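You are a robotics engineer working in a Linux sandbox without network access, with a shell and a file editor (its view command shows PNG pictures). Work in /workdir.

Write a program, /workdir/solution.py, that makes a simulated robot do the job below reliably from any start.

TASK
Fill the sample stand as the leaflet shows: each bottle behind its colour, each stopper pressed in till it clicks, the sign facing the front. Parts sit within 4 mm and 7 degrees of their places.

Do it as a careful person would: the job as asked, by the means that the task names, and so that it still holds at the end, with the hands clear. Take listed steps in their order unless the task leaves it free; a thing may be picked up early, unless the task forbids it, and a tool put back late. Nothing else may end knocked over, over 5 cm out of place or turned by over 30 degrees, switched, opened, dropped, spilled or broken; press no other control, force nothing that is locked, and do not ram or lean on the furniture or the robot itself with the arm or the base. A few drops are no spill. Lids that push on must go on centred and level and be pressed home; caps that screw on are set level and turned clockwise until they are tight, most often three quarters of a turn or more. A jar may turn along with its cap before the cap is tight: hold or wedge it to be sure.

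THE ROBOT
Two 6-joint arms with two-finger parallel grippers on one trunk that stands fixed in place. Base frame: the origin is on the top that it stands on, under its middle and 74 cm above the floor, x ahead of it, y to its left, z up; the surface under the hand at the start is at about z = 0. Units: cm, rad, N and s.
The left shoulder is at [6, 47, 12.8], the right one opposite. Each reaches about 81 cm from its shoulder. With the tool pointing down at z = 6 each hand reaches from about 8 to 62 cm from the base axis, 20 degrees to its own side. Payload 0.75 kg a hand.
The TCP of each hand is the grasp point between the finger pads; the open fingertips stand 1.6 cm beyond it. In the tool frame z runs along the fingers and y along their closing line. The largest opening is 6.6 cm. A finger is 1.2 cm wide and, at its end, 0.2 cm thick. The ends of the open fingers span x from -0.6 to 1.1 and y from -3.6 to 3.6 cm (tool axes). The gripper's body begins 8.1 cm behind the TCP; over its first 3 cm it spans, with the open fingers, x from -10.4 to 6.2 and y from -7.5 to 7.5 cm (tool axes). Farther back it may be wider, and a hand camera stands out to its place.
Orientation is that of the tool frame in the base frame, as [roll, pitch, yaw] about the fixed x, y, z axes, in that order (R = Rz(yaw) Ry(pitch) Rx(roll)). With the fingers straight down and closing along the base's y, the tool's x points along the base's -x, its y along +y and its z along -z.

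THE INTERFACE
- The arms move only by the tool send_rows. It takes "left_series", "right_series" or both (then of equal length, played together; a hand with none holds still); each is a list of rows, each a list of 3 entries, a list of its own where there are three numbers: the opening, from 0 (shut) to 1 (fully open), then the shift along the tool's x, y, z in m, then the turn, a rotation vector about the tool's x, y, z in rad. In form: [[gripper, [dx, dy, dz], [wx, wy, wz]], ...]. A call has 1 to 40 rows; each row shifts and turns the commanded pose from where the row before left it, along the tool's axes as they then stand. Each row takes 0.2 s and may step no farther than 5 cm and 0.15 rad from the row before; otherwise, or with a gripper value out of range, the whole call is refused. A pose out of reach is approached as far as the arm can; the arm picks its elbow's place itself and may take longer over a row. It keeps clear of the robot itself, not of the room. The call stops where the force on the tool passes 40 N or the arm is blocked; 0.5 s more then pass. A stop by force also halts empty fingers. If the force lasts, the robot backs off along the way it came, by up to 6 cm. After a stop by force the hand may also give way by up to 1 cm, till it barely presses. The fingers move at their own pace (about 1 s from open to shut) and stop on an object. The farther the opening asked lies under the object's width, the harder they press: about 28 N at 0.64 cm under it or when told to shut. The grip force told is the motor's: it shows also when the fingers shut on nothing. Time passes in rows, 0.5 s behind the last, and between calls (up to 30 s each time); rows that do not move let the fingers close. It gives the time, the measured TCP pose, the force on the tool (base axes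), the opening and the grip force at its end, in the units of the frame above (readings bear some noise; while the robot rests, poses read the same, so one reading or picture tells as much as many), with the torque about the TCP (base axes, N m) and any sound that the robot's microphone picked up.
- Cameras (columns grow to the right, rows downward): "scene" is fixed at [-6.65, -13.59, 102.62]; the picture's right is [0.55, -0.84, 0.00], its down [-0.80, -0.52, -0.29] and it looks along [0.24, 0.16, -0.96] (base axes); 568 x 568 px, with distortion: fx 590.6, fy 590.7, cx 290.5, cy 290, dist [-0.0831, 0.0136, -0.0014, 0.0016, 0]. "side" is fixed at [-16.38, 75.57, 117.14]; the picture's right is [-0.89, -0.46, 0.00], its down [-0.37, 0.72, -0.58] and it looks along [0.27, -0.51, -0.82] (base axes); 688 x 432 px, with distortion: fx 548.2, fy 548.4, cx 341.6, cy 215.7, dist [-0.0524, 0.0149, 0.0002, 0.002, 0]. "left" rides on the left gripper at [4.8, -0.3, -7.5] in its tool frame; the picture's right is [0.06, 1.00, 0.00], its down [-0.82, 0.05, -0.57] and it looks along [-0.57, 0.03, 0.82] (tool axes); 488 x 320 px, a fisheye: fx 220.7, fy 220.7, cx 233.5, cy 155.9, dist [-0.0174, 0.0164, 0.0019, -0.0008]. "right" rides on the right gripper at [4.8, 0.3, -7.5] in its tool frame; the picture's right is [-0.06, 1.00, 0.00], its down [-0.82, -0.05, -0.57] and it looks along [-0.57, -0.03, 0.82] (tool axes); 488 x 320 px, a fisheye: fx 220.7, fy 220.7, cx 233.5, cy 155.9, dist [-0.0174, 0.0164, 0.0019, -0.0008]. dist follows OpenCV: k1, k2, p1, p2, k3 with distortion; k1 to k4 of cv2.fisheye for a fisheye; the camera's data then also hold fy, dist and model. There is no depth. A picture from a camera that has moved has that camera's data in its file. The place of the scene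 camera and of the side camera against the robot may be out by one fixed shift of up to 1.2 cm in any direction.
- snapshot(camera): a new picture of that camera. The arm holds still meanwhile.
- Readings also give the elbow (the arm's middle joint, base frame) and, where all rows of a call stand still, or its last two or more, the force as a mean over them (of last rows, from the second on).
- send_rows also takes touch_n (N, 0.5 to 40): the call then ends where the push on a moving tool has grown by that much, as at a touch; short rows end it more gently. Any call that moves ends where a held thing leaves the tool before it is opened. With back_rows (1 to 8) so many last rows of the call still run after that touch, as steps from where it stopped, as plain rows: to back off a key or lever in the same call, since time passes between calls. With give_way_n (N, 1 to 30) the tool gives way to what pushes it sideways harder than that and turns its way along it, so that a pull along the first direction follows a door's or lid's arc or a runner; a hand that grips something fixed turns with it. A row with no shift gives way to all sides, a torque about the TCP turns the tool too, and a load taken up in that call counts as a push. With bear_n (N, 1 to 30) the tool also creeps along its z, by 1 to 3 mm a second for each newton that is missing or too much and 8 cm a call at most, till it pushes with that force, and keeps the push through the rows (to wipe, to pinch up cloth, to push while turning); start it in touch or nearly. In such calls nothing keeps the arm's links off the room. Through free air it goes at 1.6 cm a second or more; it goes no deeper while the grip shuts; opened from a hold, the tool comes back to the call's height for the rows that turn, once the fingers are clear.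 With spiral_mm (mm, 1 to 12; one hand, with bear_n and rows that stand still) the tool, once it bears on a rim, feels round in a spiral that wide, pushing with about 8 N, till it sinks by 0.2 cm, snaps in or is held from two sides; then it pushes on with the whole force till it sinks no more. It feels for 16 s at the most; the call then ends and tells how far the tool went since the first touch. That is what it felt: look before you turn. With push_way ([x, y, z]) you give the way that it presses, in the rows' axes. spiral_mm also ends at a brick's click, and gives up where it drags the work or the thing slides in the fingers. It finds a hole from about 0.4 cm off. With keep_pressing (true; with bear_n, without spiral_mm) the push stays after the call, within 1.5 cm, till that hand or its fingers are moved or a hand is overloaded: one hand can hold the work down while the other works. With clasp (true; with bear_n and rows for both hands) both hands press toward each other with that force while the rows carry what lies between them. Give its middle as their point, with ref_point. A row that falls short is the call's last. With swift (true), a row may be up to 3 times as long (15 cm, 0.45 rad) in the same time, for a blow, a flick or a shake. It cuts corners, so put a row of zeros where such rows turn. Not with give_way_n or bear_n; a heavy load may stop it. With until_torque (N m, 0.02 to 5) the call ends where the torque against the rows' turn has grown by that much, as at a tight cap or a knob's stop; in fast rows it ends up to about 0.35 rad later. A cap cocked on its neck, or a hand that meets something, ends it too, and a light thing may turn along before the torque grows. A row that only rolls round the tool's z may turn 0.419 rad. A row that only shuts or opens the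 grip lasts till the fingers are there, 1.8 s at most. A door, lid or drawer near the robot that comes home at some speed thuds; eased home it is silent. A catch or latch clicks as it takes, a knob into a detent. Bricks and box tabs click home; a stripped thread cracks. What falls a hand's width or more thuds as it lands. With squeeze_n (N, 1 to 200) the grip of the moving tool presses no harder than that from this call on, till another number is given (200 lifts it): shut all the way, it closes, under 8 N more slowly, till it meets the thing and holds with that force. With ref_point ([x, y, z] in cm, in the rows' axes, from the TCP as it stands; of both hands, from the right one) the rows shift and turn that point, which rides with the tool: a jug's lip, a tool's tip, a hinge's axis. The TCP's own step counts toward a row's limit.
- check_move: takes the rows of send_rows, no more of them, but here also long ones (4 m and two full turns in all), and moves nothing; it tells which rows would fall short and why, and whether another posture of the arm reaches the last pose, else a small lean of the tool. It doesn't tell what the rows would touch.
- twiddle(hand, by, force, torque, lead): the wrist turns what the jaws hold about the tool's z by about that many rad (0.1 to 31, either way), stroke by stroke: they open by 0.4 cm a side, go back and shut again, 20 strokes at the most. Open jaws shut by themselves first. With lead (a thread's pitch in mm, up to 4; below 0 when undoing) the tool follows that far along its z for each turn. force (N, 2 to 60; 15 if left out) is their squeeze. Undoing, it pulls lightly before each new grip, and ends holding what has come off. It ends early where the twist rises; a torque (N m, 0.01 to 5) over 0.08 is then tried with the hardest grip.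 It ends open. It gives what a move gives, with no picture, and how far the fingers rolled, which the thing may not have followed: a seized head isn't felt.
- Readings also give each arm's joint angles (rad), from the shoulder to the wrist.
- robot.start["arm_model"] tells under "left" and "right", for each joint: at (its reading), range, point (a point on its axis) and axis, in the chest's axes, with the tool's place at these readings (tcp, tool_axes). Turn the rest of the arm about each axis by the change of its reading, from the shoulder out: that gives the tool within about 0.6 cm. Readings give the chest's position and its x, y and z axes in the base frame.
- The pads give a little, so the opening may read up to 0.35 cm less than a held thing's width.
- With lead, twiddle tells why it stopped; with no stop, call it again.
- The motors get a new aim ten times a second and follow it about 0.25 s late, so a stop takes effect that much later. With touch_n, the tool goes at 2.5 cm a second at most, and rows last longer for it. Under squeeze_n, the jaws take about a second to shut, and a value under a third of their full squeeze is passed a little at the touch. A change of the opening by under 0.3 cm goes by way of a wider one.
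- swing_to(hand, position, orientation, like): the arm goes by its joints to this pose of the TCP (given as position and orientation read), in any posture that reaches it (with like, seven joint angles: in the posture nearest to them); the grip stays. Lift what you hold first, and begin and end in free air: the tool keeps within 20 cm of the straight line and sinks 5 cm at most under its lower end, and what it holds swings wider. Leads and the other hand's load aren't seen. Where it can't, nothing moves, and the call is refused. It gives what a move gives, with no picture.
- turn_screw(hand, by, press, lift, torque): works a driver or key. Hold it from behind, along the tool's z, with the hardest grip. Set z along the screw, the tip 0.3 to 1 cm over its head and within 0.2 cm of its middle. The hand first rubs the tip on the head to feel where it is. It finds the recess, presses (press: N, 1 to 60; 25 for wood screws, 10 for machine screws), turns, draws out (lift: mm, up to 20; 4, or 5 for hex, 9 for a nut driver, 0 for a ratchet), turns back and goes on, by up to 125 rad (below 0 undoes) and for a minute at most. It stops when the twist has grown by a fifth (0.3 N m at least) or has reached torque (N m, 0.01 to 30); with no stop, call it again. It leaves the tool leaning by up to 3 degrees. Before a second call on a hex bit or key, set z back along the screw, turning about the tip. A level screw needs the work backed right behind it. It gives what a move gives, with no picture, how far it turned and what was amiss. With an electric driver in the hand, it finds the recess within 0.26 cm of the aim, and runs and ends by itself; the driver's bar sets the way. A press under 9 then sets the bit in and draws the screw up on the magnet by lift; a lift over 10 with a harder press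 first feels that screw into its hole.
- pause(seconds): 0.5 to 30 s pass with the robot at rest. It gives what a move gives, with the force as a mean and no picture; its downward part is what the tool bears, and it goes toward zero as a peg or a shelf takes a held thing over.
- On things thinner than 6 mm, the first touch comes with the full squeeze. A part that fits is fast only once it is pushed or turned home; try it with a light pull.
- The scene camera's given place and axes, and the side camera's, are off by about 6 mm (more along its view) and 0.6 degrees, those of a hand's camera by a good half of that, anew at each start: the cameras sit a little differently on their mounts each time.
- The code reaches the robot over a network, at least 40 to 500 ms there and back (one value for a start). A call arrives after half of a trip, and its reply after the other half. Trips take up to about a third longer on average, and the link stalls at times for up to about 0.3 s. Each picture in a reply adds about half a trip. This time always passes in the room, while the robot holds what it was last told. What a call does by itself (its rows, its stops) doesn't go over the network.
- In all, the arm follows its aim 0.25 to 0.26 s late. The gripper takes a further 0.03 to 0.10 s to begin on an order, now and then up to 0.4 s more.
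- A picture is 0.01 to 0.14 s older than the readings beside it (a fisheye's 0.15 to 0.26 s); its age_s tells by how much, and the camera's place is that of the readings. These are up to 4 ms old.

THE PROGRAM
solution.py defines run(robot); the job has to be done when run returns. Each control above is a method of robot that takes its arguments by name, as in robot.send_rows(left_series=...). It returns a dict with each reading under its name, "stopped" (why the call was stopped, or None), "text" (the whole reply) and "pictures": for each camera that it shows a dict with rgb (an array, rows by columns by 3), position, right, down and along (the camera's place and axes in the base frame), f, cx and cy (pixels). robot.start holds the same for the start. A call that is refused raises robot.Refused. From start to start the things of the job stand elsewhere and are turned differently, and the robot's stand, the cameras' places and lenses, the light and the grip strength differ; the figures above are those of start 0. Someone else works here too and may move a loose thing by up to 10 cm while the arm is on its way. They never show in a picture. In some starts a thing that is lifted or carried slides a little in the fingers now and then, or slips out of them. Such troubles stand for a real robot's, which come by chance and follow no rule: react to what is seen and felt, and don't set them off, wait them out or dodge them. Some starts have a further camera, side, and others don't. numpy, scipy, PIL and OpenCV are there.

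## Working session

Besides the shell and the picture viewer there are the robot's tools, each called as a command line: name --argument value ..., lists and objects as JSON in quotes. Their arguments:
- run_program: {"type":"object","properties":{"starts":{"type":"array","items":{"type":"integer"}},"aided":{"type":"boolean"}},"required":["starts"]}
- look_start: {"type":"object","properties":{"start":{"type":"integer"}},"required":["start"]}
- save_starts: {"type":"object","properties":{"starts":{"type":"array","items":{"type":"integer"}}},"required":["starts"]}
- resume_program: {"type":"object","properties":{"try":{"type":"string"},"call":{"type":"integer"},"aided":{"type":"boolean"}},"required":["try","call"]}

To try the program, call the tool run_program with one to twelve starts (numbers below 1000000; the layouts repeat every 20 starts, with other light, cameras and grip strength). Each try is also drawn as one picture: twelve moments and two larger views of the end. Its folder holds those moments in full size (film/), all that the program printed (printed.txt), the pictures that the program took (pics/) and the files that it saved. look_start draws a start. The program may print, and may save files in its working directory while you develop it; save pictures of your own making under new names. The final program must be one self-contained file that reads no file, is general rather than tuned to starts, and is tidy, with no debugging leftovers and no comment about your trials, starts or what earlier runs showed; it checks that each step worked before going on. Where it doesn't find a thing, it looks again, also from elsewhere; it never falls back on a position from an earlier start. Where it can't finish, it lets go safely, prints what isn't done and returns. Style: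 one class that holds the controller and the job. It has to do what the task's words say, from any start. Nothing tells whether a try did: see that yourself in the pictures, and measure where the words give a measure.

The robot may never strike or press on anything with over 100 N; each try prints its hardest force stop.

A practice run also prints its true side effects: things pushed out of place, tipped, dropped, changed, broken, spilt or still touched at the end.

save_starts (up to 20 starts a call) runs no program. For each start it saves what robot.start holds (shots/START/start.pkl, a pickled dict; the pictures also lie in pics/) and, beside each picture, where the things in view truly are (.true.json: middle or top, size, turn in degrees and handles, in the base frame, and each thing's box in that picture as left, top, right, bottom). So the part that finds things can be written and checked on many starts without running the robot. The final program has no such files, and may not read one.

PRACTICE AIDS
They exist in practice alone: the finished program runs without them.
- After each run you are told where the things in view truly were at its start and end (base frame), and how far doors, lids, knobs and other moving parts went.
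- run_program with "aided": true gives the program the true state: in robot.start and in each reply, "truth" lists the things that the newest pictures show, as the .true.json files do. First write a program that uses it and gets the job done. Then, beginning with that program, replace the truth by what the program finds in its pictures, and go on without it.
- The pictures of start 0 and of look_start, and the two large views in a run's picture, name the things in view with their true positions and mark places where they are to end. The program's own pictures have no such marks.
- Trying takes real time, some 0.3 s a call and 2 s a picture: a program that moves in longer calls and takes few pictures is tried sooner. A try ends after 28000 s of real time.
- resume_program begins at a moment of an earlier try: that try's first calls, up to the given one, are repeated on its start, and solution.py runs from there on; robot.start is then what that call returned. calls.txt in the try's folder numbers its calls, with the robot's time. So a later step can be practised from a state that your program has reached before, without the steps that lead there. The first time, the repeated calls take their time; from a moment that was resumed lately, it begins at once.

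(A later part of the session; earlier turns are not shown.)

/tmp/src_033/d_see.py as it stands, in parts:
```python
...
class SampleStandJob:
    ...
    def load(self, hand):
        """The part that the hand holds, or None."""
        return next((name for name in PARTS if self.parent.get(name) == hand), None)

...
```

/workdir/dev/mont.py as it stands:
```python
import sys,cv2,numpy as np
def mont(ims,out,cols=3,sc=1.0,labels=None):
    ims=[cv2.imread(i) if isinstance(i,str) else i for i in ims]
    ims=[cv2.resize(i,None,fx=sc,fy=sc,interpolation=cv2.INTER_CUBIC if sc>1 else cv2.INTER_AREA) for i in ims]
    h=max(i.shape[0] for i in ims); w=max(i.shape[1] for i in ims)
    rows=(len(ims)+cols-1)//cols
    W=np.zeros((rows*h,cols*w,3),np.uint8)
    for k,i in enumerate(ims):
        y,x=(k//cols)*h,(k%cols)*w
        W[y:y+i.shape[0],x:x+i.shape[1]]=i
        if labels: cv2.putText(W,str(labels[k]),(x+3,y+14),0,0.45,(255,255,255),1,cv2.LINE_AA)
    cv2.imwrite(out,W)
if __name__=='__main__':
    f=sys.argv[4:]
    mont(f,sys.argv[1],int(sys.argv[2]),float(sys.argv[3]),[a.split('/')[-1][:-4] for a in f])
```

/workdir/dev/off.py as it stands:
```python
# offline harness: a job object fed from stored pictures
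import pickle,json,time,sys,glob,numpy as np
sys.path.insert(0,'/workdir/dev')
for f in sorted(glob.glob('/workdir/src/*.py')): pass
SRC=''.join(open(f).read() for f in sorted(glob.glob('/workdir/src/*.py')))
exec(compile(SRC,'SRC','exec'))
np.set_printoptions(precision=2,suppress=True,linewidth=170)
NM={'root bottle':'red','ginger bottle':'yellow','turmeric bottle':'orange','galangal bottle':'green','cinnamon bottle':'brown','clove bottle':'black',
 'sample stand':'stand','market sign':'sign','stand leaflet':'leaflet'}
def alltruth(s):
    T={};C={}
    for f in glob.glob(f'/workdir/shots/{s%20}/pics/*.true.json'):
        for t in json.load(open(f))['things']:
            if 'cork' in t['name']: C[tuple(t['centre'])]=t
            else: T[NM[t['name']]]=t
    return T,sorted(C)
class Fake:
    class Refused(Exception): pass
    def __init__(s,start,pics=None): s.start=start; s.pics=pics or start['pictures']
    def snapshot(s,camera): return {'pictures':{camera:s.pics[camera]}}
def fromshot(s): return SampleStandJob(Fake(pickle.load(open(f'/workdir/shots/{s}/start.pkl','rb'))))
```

```bash
cd /workdir; cat dev/wrap.py; cat dev/rp.py
```

```text
# ---------------- dev wrapper
import pickle, traceback, time, copy
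NM={'root bottle':'red','ginger bottle':'yellow','turmeric bottle':'orange','galangal bottle':'green','cinnamon bottle':'brown','clove bottle':'black',
 'sample stand':'stand','market sign':'sign','stand leaflet':'leaflet'}
MID={'bottle':4.1,'stopper':1.3,'sign':7.25,'stand':2.0,'leaflet':13.3}
def fmt(x): return str(np.round(x,2).tolist()).replace(', ',' ') if isinstance(x,(np.ndarray,float,np.floating,list)) else str(x)
class Recorder:
    def __init__(s,robot):
        s._r=robot; s.start=robot.start; s.Refused=robot.Refused; s.log=[('start',{},robot.start)]; s.out=open('out.txt','w'); s.truth=robot.start.get('truth',[]); s.states={}; s.pic=0
    def __getattr__(s,name):
        def call(**k):
            r=getattr(s._r,name)(**k); s.log.append((name,k,r))
            if name=='snapshot': s.truth=r.get('truth',[]); s.pic=len(s.log)-1
            else:
                ex=[l for l in r['text'].split('\n') if l and not l.startswith(('left_','right_','chest','t:','left joints','right joints'))]
                if ex: print(f'     [{len(s.log)-1}]',' | '.join(l.split('; the commanded')[0].replace('the force on the tool changed by as much as was asked','touch') for l in ex)[:330],file=s.out)
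            return r
        return call
    def say(s,*a): print(f'[{len(s.log)-1}]',*[fmt(x) for x in a],file=s.out,flush=True)
    def close(s):
        s.out.close(); pickle.dump((s.log,s.states),open('log.pkl','wb'))
_fit=fit_edges; LAST={}
def fit_edges(*a):
    r=_fit(*a)
    if len(a[4])>2: LAST.setdefault('f',[]).append(r[:2])
    return r
class Dev(SampleStandJob):
    troubles=0
    def say(s,*a): s.robot.say(*a)
    def note(s,t): s.troubles+=1; s.say('TROUBLE',t)
    def mid(s,n): return apply(s.where(n),MID[KIND[n]]*Z)
    def true(s,n):
        if n not in s.local or KIND[n] not in MID: return None
        L=[t for t in s.robot.truth if NM.get(t['name'])==n or (KIND[n]=='stopper' and 'cork' in t['name'])]
        return min(L,key=lambda t:norm(t['centre']-s.mid(n))) if L else None
    def err(s,n):
        t=s.true(n)
        if t is None: return ''
        o=' err '+fmt(s.mid(n)-t['centre'])+f' tilt {np.degrees(tilt_of(s.where(n))):.1f}/{t["tilt"]}'
        if KIND[n] not in ROUND: o+=f' dyaw {np.degrees(wrap(yaw_of(s.where(n))-np.radians(t["yaw"]))):.1f}'
        return o
    def look(s,c):
        v=super().look(c); s.keep(); return v
    def keep(s):
        s.robot.states[s.robot.pic]=copy.deepcopy({k:(v.astype(np.float32) if k=='spread' else v) for k,v in s.__dict__.items() if k!='robot'})
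    def observe(s,v,n,g,ls):
        LAST['f']=[]; before=s.mid(n); sp=np.trace(s.spread[INDEX[n],INDEX[n]]); s.loose=False
        r=super().observe(v,n,g,ls)
        s.say('   ',v['camera'][0],n,'ok' if r else 'FAIL',' '.join(f'{a}/{b:.2f}' for a,b in LAST['f']),f'd={norm(s.mid(n)-before):.2f}','MOVED' if s.loose else '',s.err(n)); return r
    def loosen(s,n,sp): s.loose=True; super().loosen(n,sp)
    def observe_fingers(s,v):
        LAST['f']=[]; r=super().observe_fingers(v); s.say('    fingers',r,' '.join(f'{a}/{b:.2f}' for a,b in LAST['f'])); return r
    def search(s,v,n,c,reach,att,*b):
        r=super().search(v,n,c,reach,att,*b)
        if np.min(reach)>3 and (n not in BOTTLES or np.min(reach)<20): s.say('      search',n,f'{r[0]:.2f}',None if r[1] is None else np.r_[r[1][:2,3],np.degrees(yaw_of(r[1]))])
        return r
    def resting(s,views,n,c):
        r=super().resting(views,n,c); s.say('  RESTING',n,'near',np.array(c),len(views),'views score',float(r[0]),None if r[1] is None else np.r_[apply(r[1],MID[KIND[n]]*Z),np.degrees(tilt_of(r[1])),np.degrees(heading(r[1][:3,2]))])
        for t in s.robot.truth:
            if norm(np.subtract(t['centre'],c)[:2])<7 and (NM.get(t['name'])==n or 'cork' in t['name'] and n in STOPPERS): s.say('     true',t['name'],t['centre'],t['tilt'],t.get('yaw'))
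        return r
    def lower(s,h,z,*f):
        n=s.load(h)
        if n and SEATS[n][0] in s.local and norm(s.seat(n)[:2,3]-s.where(n)[:2,3])<2:
            b=SEATS[n][0]; t,tb=s.true(n),s.true(b)
            if t and tb:
                R=s.where('stand')[:3,:3]; e=(s.mid(n)-t['centre'])-(s.mid(b)-tb['centre'])
                s.say('  OVER',n,'est miss',(s.where(n)[:3,3]-s.seat(n)[:3,3])@R,'rel err',e@R)
        r=super().lower(h,z,*f); s.say('  lowered',h,f'{r:.2f}','F',s.reply[h+'_wrist_force']); return r
    def settle(s,h,g,tip,tol):
        n=len(s.robot.log); super().settle(h,g,tip,tol); s.say('  settled in',len(s.robot.log)-n,apply(s.where(h),tip)-apply(g,tip))
def _logged(name):
    def f(s,*a):
        s.say(name.upper(),*[(x if isinstance(x,str) else np.r_[x[:3,3],yaw_of(x),tilt_of(-x)]) for x in a if isinstance(x,str) or getattr(x,'shape',0)==(4,4) and name!='release'],f't={s.reply["t"]}')
        return getattr(SampleStandJob,name)(s,*a)
    return f
for _n in ('seek','dislodge','find','fetch','grasp','deliver','insert','set_down','hand_over','release','recover','send_observer'): setattr(Dev,_n,_logged(_n))
def run(robot):
    r=Recorder(robot); j=Dev(r); t0=time.time()
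    try: exp(j) if 'exp' in globals() else j.run()
    except Exception: r.say(traceback.format_exc()); print(traceback.format_exc()[-400:])
    print('troubles',j.troubles,'pics',len(r.states),'calls',len(r.log),'real',int(time.time()-t0),'cpu',int(time.process_time()))
    r.close()
# replay: rp.py RUN  n:name[,name] ...   draws edge fits into v/a.png
exec(open('/workdir/dev/off.py').read())
from mont import mont
_L={}
def load(run):
    if run not in _L: _L.clear(); _L[run]=pickle.load(open(glob.glob(f'/workdir/runs/{run}*/log.pkl')[0],'rb'))
    return _L[run]
def restore(run,n):
    import copy
    log,states=load(run); j=SampleStandJob(Fake(log[0][2],log[n][2]['pictures']))
    j.__dict__.update(copy.deepcopy(states[n])); j.spread=j.spread.astype(float)
    v=j.look(log[n][1]['camera']); v['truth']=log[n][2].get('truth',[]); return j,v
def draw(j,v,names,sc=3,crop=None):
    im=cv2.resize(np.clip(v['image']*1.15,0,255).astype(np.uint8)[...,::-1],None,fx=sc,fy=sc,interpolation=cv2.INTER_CUBIC); P=[]
    for n in names:
        v['guess']=j.where(n); seen=inv(v['pose'])@v['guess']; m=j.outline(v,n)(inv(seen)[:3,3])
        if not len(m): continue
        vis,found,tg,nr=seek_edges(v,seen,m,2); p=project(v,apply(seen,m[:,:3])); good=found&(abs(np.sum((p-tg)*nr,1))<1); P.append(p[vis])
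        for a,b,c in zip(p,vis,good):
            if b: cv2.circle(im,tuple(np.int32((a+.5)*sc)),1,(0,255,0) if c else (0,0,255),-1)
    if crop and P:
        c=np.int32(P[-1].mean(0)*sc); h=crop*sc; x=max(c[0]-h,0); y=max(c[1]-h,0); im=im[y:y+2*h,x:x+2*h]
    return im
if __name__=='__main__':
    ims=[];lab=[]; sc=int(sys.argv[2]); crop=int(sys.argv[3]) or None
    for a in sys.argv[4:]:
        run=sys.argv[1]
        if '/' in a: run,a=a.split('/')
        n,names=a.split(':'); names=[x.replace('c','stopper ') if x[0]=='c' else x for x in names.split(',') if x]
        j,v=restore(run,int(n))
        for x in names:
            if x in j.local: print(n,x,j.track(v,x,0 if j.parent[x] else 2))
        ims.append(draw(j,v,[x for x in names if x in j.local],sc,crop)); lab.append(a)
    mont(ims,'/workdir/v/a.png',max(1,1500//ims[0].shape[1]),1.0,lab)
```

```bash
cd /workdir; awk '{print}' runs/033_start506/calls.txt | sed -n 300,470p | cut -c1-140 | awk '{printf "%s %s %s | ", $1,$2,substr($4,1,5) $5 $6 $7 $8 $9} NR%6==0{print ""}'; echo; ls runs/033_start506/pics | grep png | tr '\n' ' '
```

```text
300 646.1 send_ | 301 648.0 send_ | 302 649.1 send_ | 303 650.9 send_ | 304 652.1 send_ | 305 653.8 send_ | 
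306 663.5 send_ | 307 667.8 send_ | 308 668.1 snaps | 309 670.6 send_ | 310 672.8 send_ | 311 674.0 send_ | 
312 675.1 send_ | 313 676.7 send_ | 314 679.1 send_ | 315 688.2 send_ | 316 690.4 send_ | 317 690.7 snaps | 
318 693.7 send_ | 319 693.9 snaps | 320 697.5 send_ | 321 697.8 snaps | 322 704.2 send_ | 323 704.5 snaps | 
324 707.5 send_ | 325 709.7 send_ | 326 711.9 send_ | 327 712.2 snaps | 328 714.7 send_ | 329 716.3 send_ | 
330 718.7 send_ | 331 723.7 send_ | 332 724.0 snaps | 333 726.7 send_ | 334 728.9 send_ | 335 731.0 send_ | 
336 733.2 send_ | 337 733.5 snaps | 338 736.1 send_ | 339 738.3 send_ | 340 738.6 snaps | 341 741.7 send_ | 
342 742.8 send_ | 343 744.0 send_ | 344 745.4 send_ | 345 747.8 send_ | 346 748.1 snaps | 347 752.9 send_ | 
348 753.1 snaps | 349 756.2 send_ | 350 758.3 send_ | 351 758.6 snaps | 352 761.1 send_ | 353 762.6 send_ | 
354 765.0 send_ | 355 769.9 send_ | 356 770.1 snaps | 357 772.8 send_ | 358 775.0 send_ | 359 777.2 send_ | 
360 779.4 send_ | 361 779.6 snaps | 362 782.4 send_ | 363 784.8 send_ | 364 786.0 send_ | 365 787.2 send_ | 
366 788.5 send_ | 367 791.0 send_ | 368 791.3 snaps | 369 796.3 send_ | 370 796.5 snaps | 371 799.8 send_ | 
372 802.0 send_ | 373 804.3 send_ | 374 804.5 snaps | 375 807.0 send_ | 376 808.5 send_ | 377 810.9 send_ | 
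378 816.1 send_ | 379 816.4 snaps | 380 819.1 send_ | 381 821.3 send_ | 382 823.5 send_ | 383 825.7 send_ | 
384 826.0 snaps | 385 828.7 send_ | 386 830.1 send_ | 387 831.3 send_ | 388 832.5 send_ | 389 833.9 send_ | 
390 836.2 send_ | 391 836.5 snaps | 392 842.1 send_ | 393 842.4 snaps | 394 846.2 send_ | 395 848.4 send_ | 
396 850.5 send_ | 397 852.7 send_ | 398 854.9 send_ | 399 855.2 snaps | 400 857.7 send_ | 401 859.3 send_ | 
402 861.6 send_ | 403 868.0 send_ | 404 868.3 snaps | 405 870.8 send_ | 406 873.0 send_ | 407 874.7 send_ | 
408 875.9 send_ | 409 877.5 send_ | 410 879.8 send_ | 411 889.6 send_ | 412 892.2 send_ | 413 900.9 send_ | 
414 901.2 snaps | 415 905.8 send_ | 416 908.1 send_ | 417 908.3 snaps | 418 911.0 send_ | 419 912.6 send_ | 
420 915.0 send_ | 421 919.7 send_ | 422 920.0 snaps | 423 922.7 send_ | 424 924.9 send_ | 425 925.2 snaps | 
426 927.9 send_ | 427 930.2 send_ | 428 931.4 send_ | 429 932.6 send_ | 430 934.0 send_ | 431 936.4 send_ | 
432 936.7 snaps | 433 945.6 send_ | 434 954.5 send_ | 435 956.5 send_ | 436 956.8 snaps | 437 962.4 send_ | 
438 964.6 send_ | 439 966.8 send_ | 440 967.1 snaps | 441 969.7 send_ | 442 971.3 send_ | 443 973.7 send_ | 
444 982.7 send_ | 445 983.0 snaps | 446 985.6 send_ | 447 987.7 send_ | 448 989.9 send_ | 449 992.2 send_ | 
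450 992.4 snaps | 451 995.1 send_ | 452 997.3 send_ | 453 997.6 snaps | 454 1001.1 send_ | 455 1002.8 send_ | 
456 1004.0 send_ | 457 1005.4 send_ | 458 1007.8 send_ | 459 1008.1 snaps | 460 1013.8 send_ | 461 1014.1 snaps | 
462 1021.0 send_ | 463 1023.2 send_ | 464 1025.4 send_ | 465 1025.7 snaps | 466 1028.0 send_ | 467 1028.3 snaps | 
468 1031.7 send_ | 469 1033.3 send_ | 470 1035.0 send_ | 
000_left.png 000_right.png 000_scene.png 000_side.png 005_scene.png 006_side.png 008_right.png 011_right.png 013_right.png 016_right.png 018_right.png 021_left.png 024_left.png 026_left.png 029_left.png 031_left.png 034_left.png 039_left.png 046_left.png 051_left.png 058_left.png 076_left.png 098_left.png 101_left.png 108_left.png 112_left.png 119_left.png 122_left.png 126_left.png 132_left.png 139_left.png 141_left.png 148_left.png 152_left.png 157_left.png 163_left.png 170_left.png 180_left.png 182_left.png 187_left.png 192_left.png 199_left.png 209_left.png 211_left.png 216_left.png 226_scene.png 228_left.png 230_left.png 232_left.png 238_left.png 244_left.png 250_left.png 254_left.png 260_left.png 264_right.png 268_right.png 274_right.png 278_right.png 285_right.png 287_right.png 291_right.png 300_scene.png 302_right.png 304_right.png 306_right.png 310_right.png 316_right.png 321_right.png 322_scene.png 327_right.png 331_right.png 332_scene.png 335_right.png 349_right.png 358_right.png 360_right.png 362_right.png 365_right.png 369_right.png 374_right.png 379_right.png 382_right.png 389_right.png 391_right.png 394_right.png 399_right.png 404_right.png 412_right.png 414_right.png 418_right.png 423_right.png 429_right.png 436_right.png 438_right.png 444_right.png 449_right.png 460_left.png 463_left.png 469_left.png 472_left.png 479_left.png 483_right.png 487_right.png 493_right.png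 498_right.png 501_right.png 507_right.png 509_right.png 514_right.png 516_right.png 523_left.png 524_right.png 530_left.png 531_right.png 534_left.png 535_right.png 541_left.png 542_right.png 547_left.png 548_right.png 552_left.png 553_right.png 558_left.png 559_right.png 562_left.png 563_right.png 567_left.png 568_right.png 572_left.png 573_right.png 579_left.png 580_right.png 583_left.png 584_right.png 589_left.png 590_right.png 593_left.png 594_right.png 602_left.png 603_right.png 
```

```bash
cd /workdir; P=runs/033_start506/pics; python dev/mont.py v/a.png 4 0.75 $P/278_right.png $P/285_right.png $P/287_right.png $P/291_right.png $P/300_scene.png $P/310_right.png $P/316_right.png $P/321_right.png $P/322_scene.png $P/327_right.png $P/331_right.png $P/335_right.png $P/349_right.png $P/358_right.png $P/360_right.png $P/362_right.png; for n in 316 321 327 331 335 349 358 365 369 374 379; do python -c "
import json;d=json.load(open('$P/${n}_right.json'));print($n,d['position'],d['along'])"; done
```

```text
316 [23.34, -31.64, 12.99] [0.2984, 0.1243, -0.9463]
321 [35.08, -10.01, 14.33] [-0.715, 0.6426, 0.2755]
327 [34.57, -9.82, 10.22] [-0.7104, 0.6396, 0.2936]
331 [34.81, -9.69, 14.71] [-0.7146, 0.6368, 0.2894]
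335 [34.67, -9.91, 10.06] [-0.7087, 0.6372, 0.303]
349 [10.19, -12.75, 18.0] [0.0225, 0.0511, -0.9984]
358 [0.51, -18.15, 21.96] [0.6847, 0.3891, -0.6162]
365 [28.64, -38.78, 20.38] [0.5247, 0.5005, -0.6885]
369 [32.69, -36.96, 12.55] [0.379, 0.6099, -0.696]
374 [28.9, -5.22, 23.31] [0.3806, 0.6253, -0.6813]
379 [28.76, -4.98, 20.13] [0.364, 0.6389, -0.6778]
```

View /workdir/v/a.png

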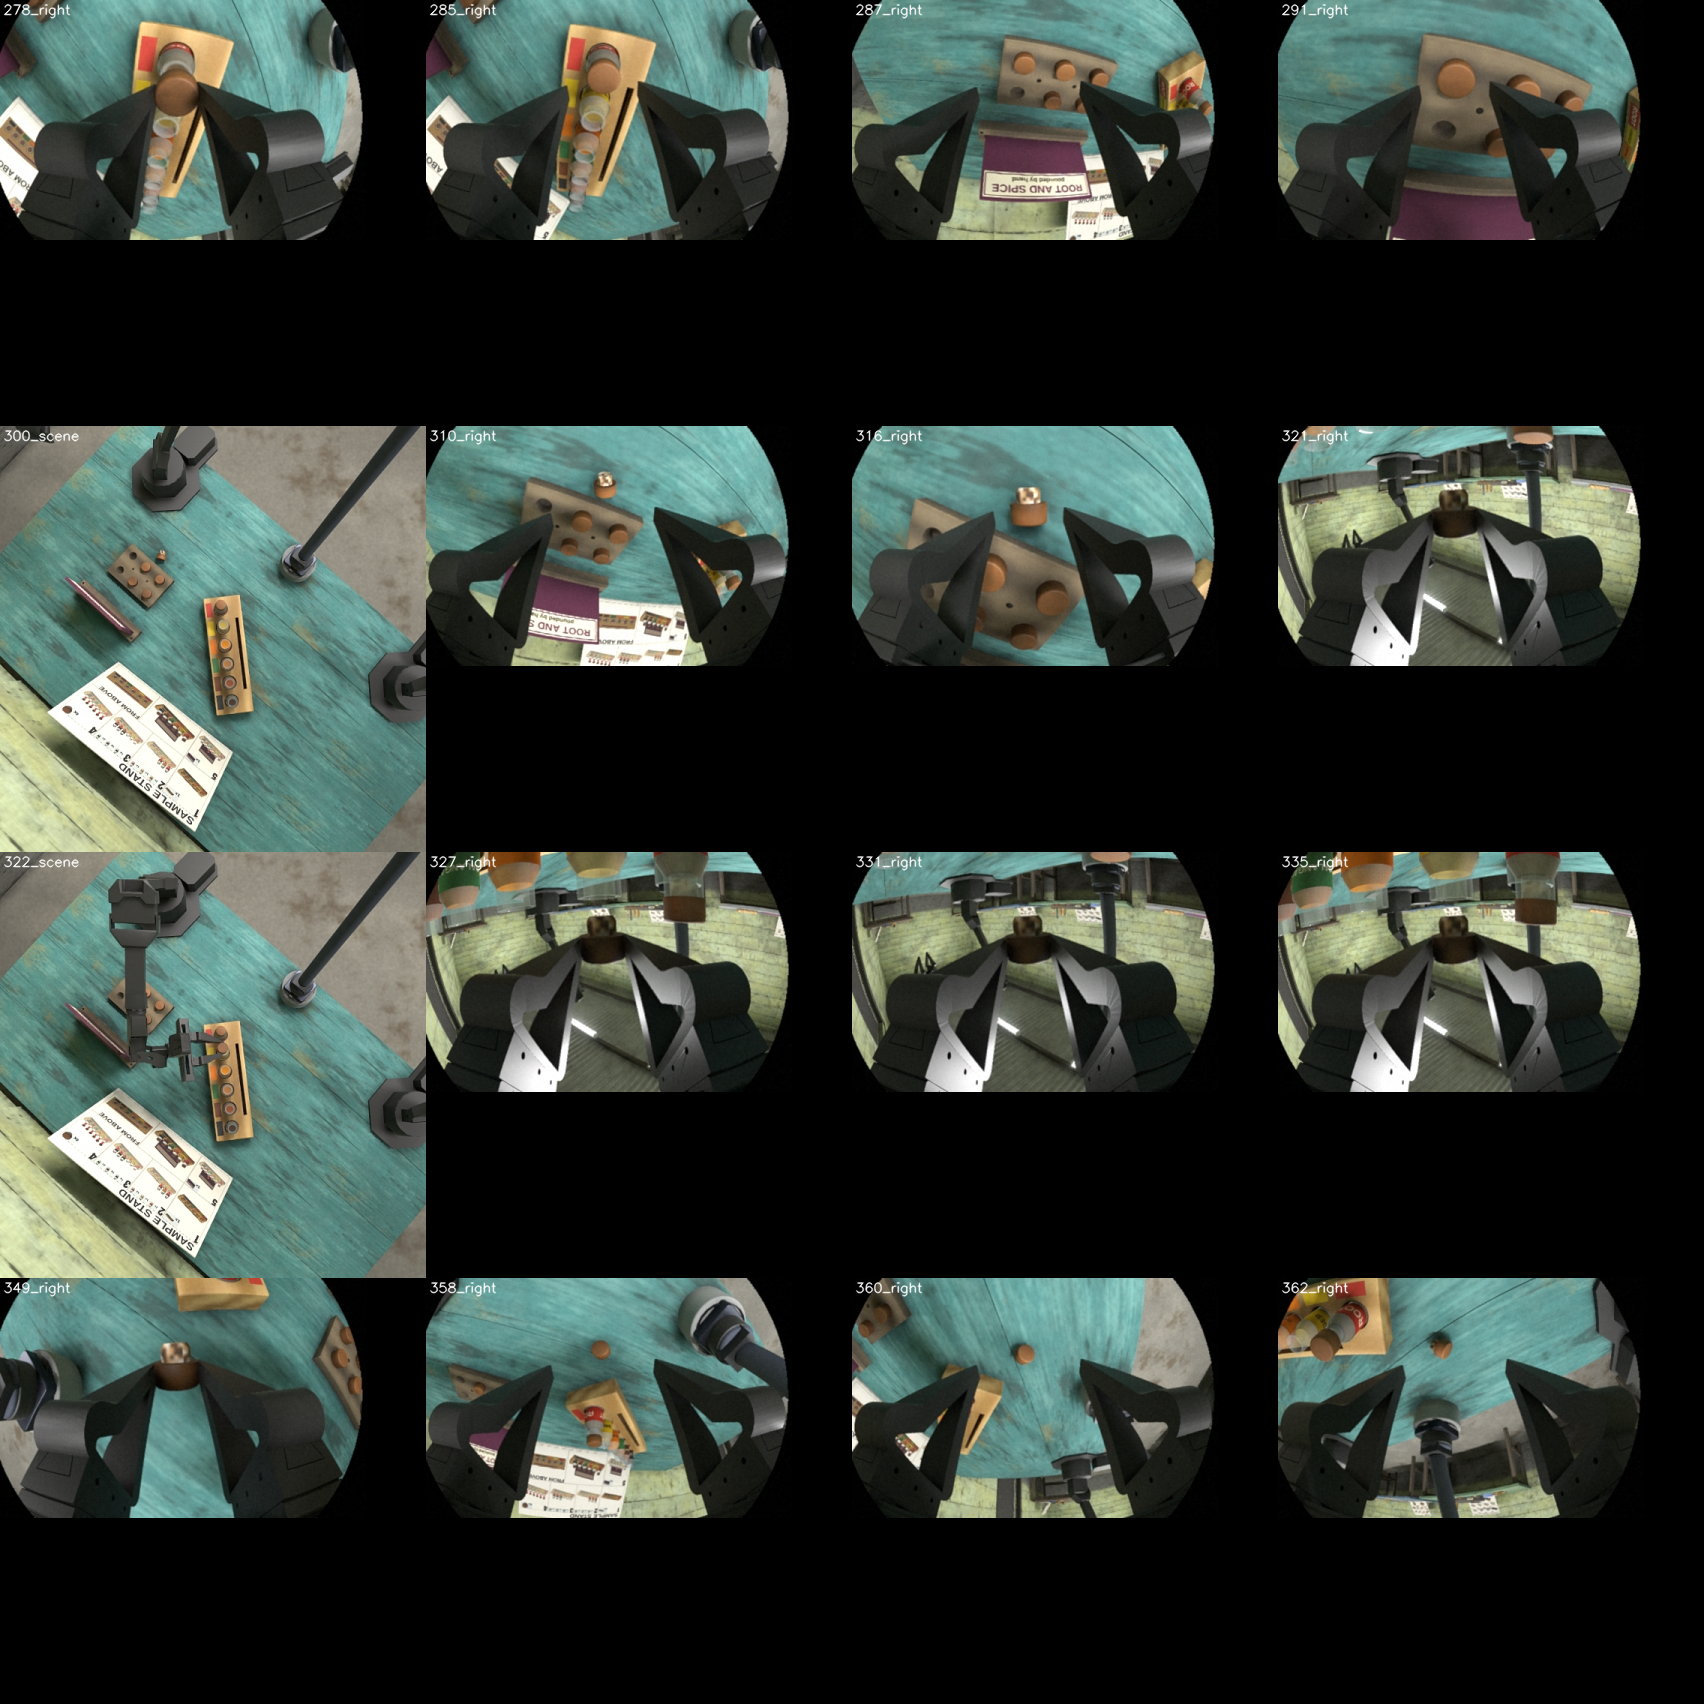

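```bash
cd /workdir; cat dev/rt.sh; cat dev/rtest.py | head -60; (time bash dev/rt.sh stopper) > /tmp/rt_before.txt 2>&1; tail -15 /tmp/rt_before.txt
```

```text
cd /workdir; (python dev/rtest.py $1 0/2 > /tmp/r0.txt 2>&1 & python dev/rtest.py $1 1/2 > /tmp/r1.txt 2>&1; wait); sort -n /tmp/r0.txt /tmp/r1.txt
import os; os.environ['OMP_NUM_THREADS']=os.environ['OPENBLAS_NUM_THREADS']='1'
exec(open('/workdir/dev/off.py').read())
import copy
E=pickle.load(open('/tmp/rset.pkl','rb'))
def setup(e):
    views=[]
    for st,p in zip(e['states'],e['pics']):
        j=SampleStandJob(Fake(e['start'],p)); j.__dict__.update(copy.deepcopy(st)); j.spread=j.spread.astype(float); j.forget(e['name']); views.append(j.look(e['cam']))
    return j,views
if __name__=='__main__' and len(sys.argv)>1:
  kind=sys.argv[1]; part,parts=map(int,sys.argv[2].split('/')) if len(sys.argv)>2 else (0,1)
  for i,e in enumerate(E):
    if KIND[e['name']]!=kind or i%parts!=part: continue
    j,views=setup(e); t0=time.time(); name=e['name']; t=e['t']
    s,p=j.resting(views,name,e['c']); o=f"{i:3d} {e['run'][-3:]}/{e['n']:<4d}"+(f" true {t['tilt']:3.0f} z{t['centre'][2]:.1f}" if t else ' none         ')
    if p is None: print(o,'-> nothing',s); continue
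    mid=apply(p,MIDDLE[kind]*Z); j.place(name,None,p,sigma(0.2,0.1,0.02,0.08,p)); ok=j.track(views[-1],name)
    o+=f" got {np.degrees(tilt_of(p)):3.0f} z{mid[2]:.1f} s{s:4.0f} {ok}"
    if t: o+=f" err {norm(mid-t['centre']):.2f} {norm(j.middle(name)-t['centre']):.2f}"+(' BAD' if abs(np.degrees(tilt_of(p))-t['tilt'])>20 or norm(mid-t['centre'])>0.8 or s<LEAST_RESEMBLANCE[kind] else '')
    elif s>LEAST_RESEMBLANCE[kind] and ok: o+=' BAD'
    print(o,f'{time.time()-t0:.0f}s',flush=True)
100 323/411  true   0 z3.1 got   0 z3.0 s  95 True err 0.32 0.29 2s
105 324/267  true   0 z5.3 got   0 z4.9 s  21 False err 0.53 0.53 BAD 2s
106 324/276  none          got 180 z4.8 s  14 False 1s
107 324/283  none          got   0 z2.2 s  -0 False 2s
108 324/289  none          got   0 z2.2 s  -0 False 1s
109 324/295  true   0 z5.3 got   0 z4.9 s  20 False err 0.57 0.57 BAD 1s
110 324/551  true   0 z5.3 got   0 z4.9 s  21 False err 0.57 0.57 BAD 1s
120 327/318  true  91 z1.4 got  90 z1.4 s 113 True err 0.06 0.06 1s
121 327/324  true  91 z1.4 got  90 z1.4 s 117 True err 0.10 0.11 1s
122 327/336  true  91 z1.4 got  90 z1.4 s 102 True err 0.16 0.14 1s
123 327/360  true  91 z1.3 got  90 z1.4 s  97 True err 0.39 0.32 1s

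real	0m45.040s
user	1m23.449s
sys	0m1.125s
```

```bash
cd /workdir; cat dev/mock.py; cat dev/drop.py
```

```text
# kinematic mock: mock.py layouts [key=value..]; perfect arm, vision replaced by truth
import os; os.environ['OMP_NUM_THREADS']=os.environ['OPENBLAS_NUM_THREADS']='1'
exec(open('/workdir/dev/off.py').read())
exec(open('/workdir/dev/wrap.py').read())
OPT=dict(a.split('=') for a in sys.argv[2:])
class Mock:
    class Refused(Exception): pass
    def __init__(s,L,seed=0):
        s.start=pickle.load(open(f'/workdir/shots/{L}/start.pkl','rb')); s.r={k:v for k,v in s.start.items() if k not in('pictures','truth')}
        T,C=alltruth(L); s.T={}; s.rng=np.random.default_rng(seed+L); s.events=[]
        for n,t in T.items(): s.T[n]=flat(*t['centre'][:2],np.radians(t['yaw']),0.45 if n=='sign' else 0)
        s.T.setdefault('leaflet',flat(70,0,-np.pi/2))
        s.T['tray']=flat(s.T['sign'][0,3]-14,s.T['sign'][1,3],np.pi/2)
        for n,p in zip(STOPPERS,TRAY_SEATS): s.T[n]=s.T['tray']@frame(p)
        s.pose={h:frame(s.r[h+'_position'],Rotation.from_euler('xyz',s.r[h+'_orientation']).as_matrix()) for h in HANDS}
        s.sh={h:np.add(s.r['chest position'],s.r['arm_model'][h]['point'][1]) for h in HANDS}; s.held={}; s.worst={}; s.t=0
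    def snapshot(s,camera): return {'pictures':{camera:s.start['pictures'][camera]}}
    def pause(s,seconds): s.t+=seconds; return dict(s.r,t=s.t,text='',stopped=None)
    def floor(s,n):
        p=s.T[n]
        if tilt_of(p)>0.5: return 0,False
        for b in (BOTTLES if n in STOPPERS else ['stand']):
            q=s.T[b]@SEATS[n][1]
            if norm(q[:2,3]-p[:2,3])<0.4: return q[2,3],n in STOPPERS
        return 0,False
    def send_rows(s,left_series=None,right_series=None,**o):
        h='left' if left_series else 'right'; rows=left_series or right_series; assert 1<=len(rows)<=40; text=''; stop=None; heard=''
        for g,d,w in rows:
            assert norm(d)<=0.0501 and norm(w)<=0.1501 and 0<=g<=1; s.t+=0.2
            new=s.pose[h]@twist(np.r_[np.array(d)*100,w]); q=backward(h,frame(-s.sh[h])@new)
            if norm(forward(h,q)[0][:3,3]+s.sh[h]-new[:3,3])>0.5 or min((q-JOINT_MIN).min(),(JOINT_MAX-q).min())<-0.15: text='short by'; break
            s.pose[h]=new; s.r[h+'_joint angles']=np.insert(q,2,0).tolist()
            if h in s.held and g*6.6>s.r[h+'_width']: s.letgo(h)
            if h in s.held:
                n,loc=s.held[h]; s.T[n]=new@loc; z,click=s.floor(n)
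                if 'touch_n' in o and s.T[n][2,3]<z+0.05 and tilt_of(s.T[n])<0.5:
                    s.pose[h]=raised(new,z-s.T[n][2,3]); s.T[n]=s.pose[h]@loc; stop='touch'; text='as much as was asked'; heard='snap' if click else ''; break
                if s.T[n][2,3]>5 and norm(d)>0.02 and s.rng.random()<float(OPT.get('drop',0)) and n!='sign' and len(s.events)<3: s.drop(h)
            else:
                s.r[h+'_width']=g*6.6
                if g==0:
                    for n in PARTS:
                        p=apply(inv(s.T[n]),apply(new,PAD)); k=KIND[n]
                        if (abs(p[1])<0.5 and abs(p[0])<10 and 1<p[2]<14.5) if n=='sign' else (norm(p[:2])<1 and 0<p[2]<(8 if k=='bottle' else 2.7) and (k!='bottle' or p[2]<7)):
                            s.held[h]=(n,inv(new)@s.T[n]); s.r[h+'_width']=np.mean(WIDTH[k]); break
            skip=[s.held[k][0] for k in s.held]
            for n in s.T:
                if n in skip: continue
                gap=distance(apply(new,hand_points(s.r[h+'_width'])[0]),moved(s.T[n],SOLIDS[KIND[n]])).min()
                if gap<-0.05 and g>0: s.worst[n]=min(s.worst.get(n,0),round(gap,2))
        s.t+=0.7; s.r[h+'_position']=s.pose[h][:3,3].tolist(); s.r[h+'_orientation']=Rotation.from_matrix(s.pose[h][:3,:3]).as_euler('xyz').tolist()
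        return dict(s.r,t=round(s.t),text=text,stopped=stop,heard=heard)
    def letgo(s,h):
        n=s.held.pop(h)[0]; p=s.T[n]
        if KIND[n] in ROUND and 0.5<tilt_of(p)<2.6:
            s.T[n]=flat(*apply(p,MIDDLE[KIND[n]]*Z)[:2]+s.rng.normal(0,0.5,2),heading(p[:3,2]))@grounded(turn((1.03 if n in STOPPERS else np.pi/2)*Y),SOLIDS[KIND[n]])
    def check_move(s,**k): return dict(text='')
    def drop(s,h):
        n=s.held.pop(h)[0]; s.r[h+'_width']=0.0
        while True:
            xy=s.T[n][:2,3]+s.rng.normal(0,8,2)
            if distance(np.r_[xy,1][None],[x for m in s.T if m!=n for x in moved(s.T[m],SOLIDS[KIND[m]])]+TRUNK+[x for k in HANDS for x in moved(flat(*s.sh[k][:2]),ARM_BASE)]).min()>float(OPT.get('gap',4.5)): break
        A=FALLEN[KIND[n]]; k=1 if n in STOPPERS and s.rng.random()<0.35 else s.rng.integers(2,len(A)); s.T[n]=flat(*xy)@A[k]; s.events.append((n,xy.round().tolist(),round(float(tilt_of(s.T[n])),1)))
class M(Dev):
    def keep(s): pass
    def world(s): return s.robot._r
    def visible(s,v,n):
        p=s.world().T[n]; c=cells(v,p[None],[CORE[KIND[n]]]); return v['free'][c][0,0]>0 and not blocked(v['pose'][:3,3],apply(p,[CORE[KIND[n]]]),s.screens(v,n))[0]
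    def search(s,v,n,c,reach,att,*b):
        p=s.world().T[n]
        if b and b[0] and distance(apply(p,[CORE[KIND[n]]]),b[0])[0]<0.2: return 0,None
        return (0.8,p) if min(abs(tilt_of(p)-tilt_of(a)) for a in att)<0.6 and np.all(abs(p[:2,3]-np.array(c)[:2])<=reach) and (s.visible(v,n) or KIND[n] in('stand','leaflet','tray')) else (0,None)
    def observe(s,v,n,g,ls):
        p=s.world().T[n]
        if min(norm(x[:3,3]-p[:3,3]) for x in g)>1.2: return False
        if KIND[n] in ROUND: p=p@flat(0,0,yaw_of(inv(p)@s.where(n)))
        s.local[n]=inv(s.where(s.parent[n]))@p; return True
    def observe_fingers(s,v): return True
    def check_face(s,v): pass
    def identify(s,v,n): return True
    def resting(s,views,n,c):
        p=s.world().T[n]; return (60,p) if norm(apply(p,MIDDLE[KIND[n]]*Z)[:2]-c[:2])<5 else (0,None)
    def follow_tray(s,v): pass
for L in map(int,sys.argv[1].split(',')):
    os.makedirs(f'/tmp/mock/{L}',exist_ok=True); os.chdir(f'/tmp/mock/{L}'); w=Mock(L,int(OPT.get('seed',0))); r=Recorder(w); j=M(r); t0=time.time()
    print(L,end=' ')
    try: j.run()
    except Exception: print(traceback.format_exc()[-700:])
    r.out.close(); print('   troubles',j.troubles,'t',int(w.t),'cpu',int(time.time()-t0),w.worst,w.events,flush=True)


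# ---------------- forced drops (practice only)
DROP_P={'bottle':0.22,'stopper':0.1,'sign':0.0}
_reach=SampleStandJob.reach_any
def _reach_any(s,hand,goals):
    if not hasattr(s,'rng'): s.rng=np.random.default_rng(int(abs(s.robot.start['left_position'][0])*1000)); s.dropped=[]
    n=s.load(hand)
    if n and n not in s.dropped:
        s.dropped.append(n)
        if s.rng.random()<DROP_P[KIND[n]]: s.robot.drop=(s.rng.uniform(0.1,0.9),s.width(hand),n)
    return _reach(s,hand,goals)
Dev.reach_any=_reach_any
Recorder.drop=None
def _send_rows(s,**k):
    call=Recorder.__getattr__(s,'send_rows')
    if not s.drop: return call(**k)
    (u,w,n),s.drop=s.drop,None; key=next(iter(k)); rows=k[key]; i=int(u*len(rows))
    r=call(**{key:rows[:i]+[[(w+1.5)/6.6]+x[1:] for x in rows[i:i+3]]+[[(w+1.5)/6.6,[0,0,0],[0,0,0]],[0,[0,0,0],[0,0,0]]]})
    s.say('FORCED DROP',n,'at',r[key.split('_')[0]+'_position'])
    return dict(r,stopped='the held thing left the tool')
Recorder.send_rows=_send_rows
_look=Dev.look
def _look2(s,c):
    v=_look(s,c)
    if c=='scene':
        for t in s.robot.truth:
            z=t['centre'][2]
            if 'cork' in t['name'] and not(abs(z-2)<.1 and t['tilt']<5 or abs(z-9.8)<.2 and t['tilt']<5) or 'bottle' in t['name'] and t['tilt']>8: s.say('   LOOSE',t['name'],t['centre'],t['tilt'])
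    return v
Dev.look=_look2
_attempt=Dev.attempt
def _attempt2(s,step,*a):
    if s.reply['t']>2300: raise SystemError('time cap')
    return _attempt(s,step,*a)
Dev.attempt=_attempt2
```

```bash
cd /workdir; head -12 dev/off.py; sed -i "s/and n!='sign' and len(s.events)<3: s.drop(h)/and n!='sign' and KIND[n] in OPT.get('only','bottle stopper') and len(s.events)<3: s.drop(h)/" dev/mock.py; (python dev/mock.py 6,0,3,9 drop=0.06 only=stopper seed=1 > /tmp/m0.txt 2>&1 & python dev/mock.py 12,15,17,2 drop=0.06 only=stopper seed=1 > /tmp/m1.txt 2>&1; wait); cat /tmp/m0.txt /tmp/m1.txt
```

```text
# offline harness: a job object fed from stored pictures
import pickle,json,time,sys,glob,numpy as np
sys.path.insert(0,'/workdir/dev')
for f in sorted(glob.glob('/workdir/src/*.py')): pass
SRC=''.join(open(f).read() for f in sorted(glob.glob('/workdir/src/*.py')))
exec(compile(SRC,'SRC','exec'))
np.set_printoptions(precision=2,suppress=True,linewidth=170)
NM={'root bottle':'red','ginger bottle':'yellow','turmeric bottle':'orange','galangal bottle':'green','cinnamon bottle':'brown','clove bottle':'black',
 'sample stand':'stand','market sign':'sign','stand leaflet':'leaflet'}
def alltruth(s):
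    T={};C={}
    for f in glob.glob(f'/workdir/shots/{s%20}/pics/*.true.json'):
SRC:1282: UserWarning: Gimbal lock detected. Setting third angle to zero since it is not possible to uniquely determine all angles.
6 the stand is filled
   troubles 3 t 810 cpu 48 {'stopper 3': np.float64(-0.36)} [('stopper 2', [34.0, -19.0], 1.6), ('stopper 3', [23.0, -48.0], 1.6), ('stopper 3', [56.0, -36.0], 3.1)]
0 the stand is filled
   troubles 1 t 623 cpu 33 {} [('stopper 1', [33.0, -9.0], 1.6)]
3 the stand is filled
   troubles 15 t 1065 cpu 95 {'stopper 3': np.float64(-0.6)} [('stopper 3', [43.0, -15.0], 1.0), ('stopper 3', [6.0, 19.0], 1.6)]
9 the stand is filled
   troubles 2 t 794 cpu 47 {'stopper 3': np.float64(-0.35)} [('stopper 1', [29.0, -52.0], 1.0), ('stopper 3', [13.0, -16.0], 3.1)]
12 the stand is filled
   troubles 3 t 944 cpu 86 {'stopper 5': np.float64(-0.55)} [('stopper 4', [48.0, 1.0], 1.6), ('stopper 5', [28.0, -9.0], 3.1), ('stopper 5', [25.0, 16.0], 3.1)]
15 the stand is filled
   troubles 3 t 995 cpu 68 {'stopper 2': np.float64(-0.6)} [('stopper 1', [28.0, 29.0], 1.0), ('stopper 2', [36.0, 10.0], 1.6), ('stopper 2', [24.0, -28.0], 1.6)]
17 the stand is filled
   troubles 3 t 797 cpu 45 {} [('stopper 1', [43.0, -44.0], 3.1), ('stopper 2', [1.0, -11.0], 1.6), ('stopper 2', [9.0, -20.0], 1.0)]
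2 the stand is filled
   troubles 3 t 744 cpu 50 {'stopper 1': np.float64(-0.3)} [('stopper 1', [42.0, -16.0], 1.0), ('stopper 1', [39.0, -13.0], 1.0), ('stopper 1', [26.0, 17.0], 3.1)]
```

```bash
cd /workdir; grep -v "^\[[0-9]*\]     \|settled\|lowered" /tmp/mock/3/out.txt | grep -n -A70 "FETCH stopper 3" | head -130 | cut -c1-150
```

```text
50:[179] FETCH stopper 3 t=334
51-[181] GRASP right stopper 3 [35.74 -32.06 3.78 0.79 0.35] t=338
52-[187] DELIVER right stopper 3 t=348
53-[188] TROUBLE stopper 3 has slipped out of the fingers
54-[188] RECOVER t=352
55:[191] FETCH stopper 3 t=357
56-[191] SEEK stopper 3 t=357
57:[199] FETCH stopper 3 t=380
58-[199] DISLODGE stopper 3 t=380
59-[205] TROUBLE stopper 3 is out of reach
60-[205] RECOVER t=391
61:[214] FETCH stopper 3 t=407
62-[214] DISLODGE stopper 3 t=407
63-[220] TROUBLE stopper 3 is out of reach
64-[220] RECOVER t=419
65:[229] FETCH stopper 3 t=435
66-[229] DISLODGE stopper 3 t=435
67-[235] TROUBLE stopper 3 is out of reach
68-[235] RECOVER t=444
69:[244] FETCH stopper 3 t=459
70-[244] DISLODGE stopper 3 t=459
71-[250] TROUBLE stopper 3 is out of reach
72-[250] RECOVER t=470
73:[258] FETCH stopper 3 t=482
74-[258] DISLODGE stopper 3 t=482
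75-[264] TROUBLE stopper 3 is out of reach
76-[264] RECOVER t=489
77:[273] FETCH stopper 3 t=503
78-[273] DISLODGE stopper 3 t=503
79-[279] TROUBLE stopper 3 is out of reach
80-[279] FETCH stopper 4 t=513
81-[281] GRASP right stopper 4 [30.11 -32.02 3.78 0.26 0.35] t=517
82-[287] DELIVER right stopper 4 t=526
83-[289] INSERT right stopper 4 [29.48 4.69 11.58 1.48 0.35] t=531
84-     [292] as much as was asked
85-[292] RELEASE right stopper 4 green t=535
86-[297] FETCH stopper 5 t=541
87-[299] GRASP right stopper 5 [35.74 -26.56 3.78 0.79 0.35] t=545
88-[305] DELIVER right stopper 5 t=554
89-[307] INSERT right stopper 5 [26.16 8.67 11.58 1.75 0.35] t=559
90-     [310] as much as was asked
91-[310] RELEASE right stopper 5 brown t=563
92-[315] FETCH stopper 6 t=569
93-[317] GRASP right stopper 6 [30.14 -26.73 3.76 1.31 0.5] t=573
94-[323] DELIVER right stopper 6 t=583
95-[325] INSERT right stopper 6 [22.85 12.51 11.56 1.75 0.5] t=589
96-     [328] as much as was asked
97-[328] RELEASE right stopper 6 black t=593
98:[333] FETCH stopper 3 t=598
99-[333] DISLODGE stopper 3 t=598
100-[339] TROUBLE stopper 3 is out of reach
101-[339] RECOVER t=609
102:[342] FETCH stopper 3 t=614
103-[342] DISLODGE stopper 3 t=614
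104-[348] TROUBLE stopper 3 is out of reach
105-[348] RECOVER t=626
106:[357] FETCH stopper 3 t=642
107-[357] DISLODGE stopper 3 t=642
108-[363] TROUBLE stopper 3 is out of reach
109-[363] RECOVER t=651
110:[372] FETCH stopper 3 t=667
111-[372] DISLODGE stopper 3 t=667
112-[378] TROUBLE stopper 3 is out of reach
113-[378] RECOVER t=678
114:[386] FETCH stopper 3 t=689
115-[386] DISLODGE stopper 3 t=689
116-[392] TROUBLE stopper 3 is out of reach
117-[392] RECOVER t=697
118:[401] FETCH stopper 3 t=711
119-[401] DISLODGE stopper 3 t=711
120-[407] TROUBLE stopper 3 is out of reach
121-[407] RECOVER t=721
122:[416] FETCH stopper 3 t=737
123-[416] DISLODGE stopper 3 t=737
124-[422] TROUBLE stopper 3 is out of reach
125-[422] FETCH sign t=749
126-[424] GRASP right sign [47.0 -29.45 13.63 1.57 0.3] t=752
127-[430] DELIVER right sign t=764
128-[431] SEND_OBSERVER right [29.58 -1.88 15.23 -0.87 0.3] [27.93 0.08 2.05 2.27 3.14] t=770
129-[434] INSERT right sign [29.58 -1.88 15.23 -0.87 0.3] t=776
130-     [439] as much as was asked
131-[439] RELEASE right sign stand t=783
132:[445] FETCH stopper 3 t=792
133-[448] GRASP right stopper 3 [41.98 -14.89 2.86 2.88 0.3] t=807
134-[454] DELIVER right stopper 3 t=817
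135-[454] SET_DOWN right stopper 3 t=817
136-[459] RELEASE right stopper 3 t=832
137:[469] FETCH stopper 3 t=850
138-[471] GRASP right stopper 3 [16.59 -1.44 2.42 -1.18 0.7] t=857
139-[477] DELIVER right stopper 3 t=869
140-[477] SET_DOWN right stopper 3 t=869
141-     [482] as much as was asked
142-[482] RELEASE right stopper 3 t=882
143:[486] FETCH stopper 3 t=888
144-[490] GRASP left stopper 3 [14.88 -0.45 2.98 -1.83 0.2] t=906
145-[496] DELIVER left stopper 3 t=919
146-[497] TROUBLE stopper 3 has slipped out of the fingers
147-[497] RECOVER t=926
148:[500] FETCH stopper 3 t=931
149-[500] SEEK stopper 3 t=931
150:[508] FETCH stopper 3 t=954
151-[512] GRASP left stopper 3 [6.17 17.9 2.35 -1.83 0.0] t=958
152-[518] DELIVER left stopper 3 t=970
153-[518] SET_DOWN left stopper 3 t=970
154-[522] RELEASE left stopper 3 t=980
155:[534] FETCH stopper 3 t=1010
156-[538] GRASP left stopper 3 [15.74 -0.55 2.7 -1.18 0.3] t=1028
157-[544] DELIVER left stopper 3 t=1039
158-[546] INSERT left stopper 3 [33.19 1.09 11.48 -2.44 0.73] t=1046
159-     [549] as much as was asked
160-[549] RELEASE left stopper 3 orange t=1050
```

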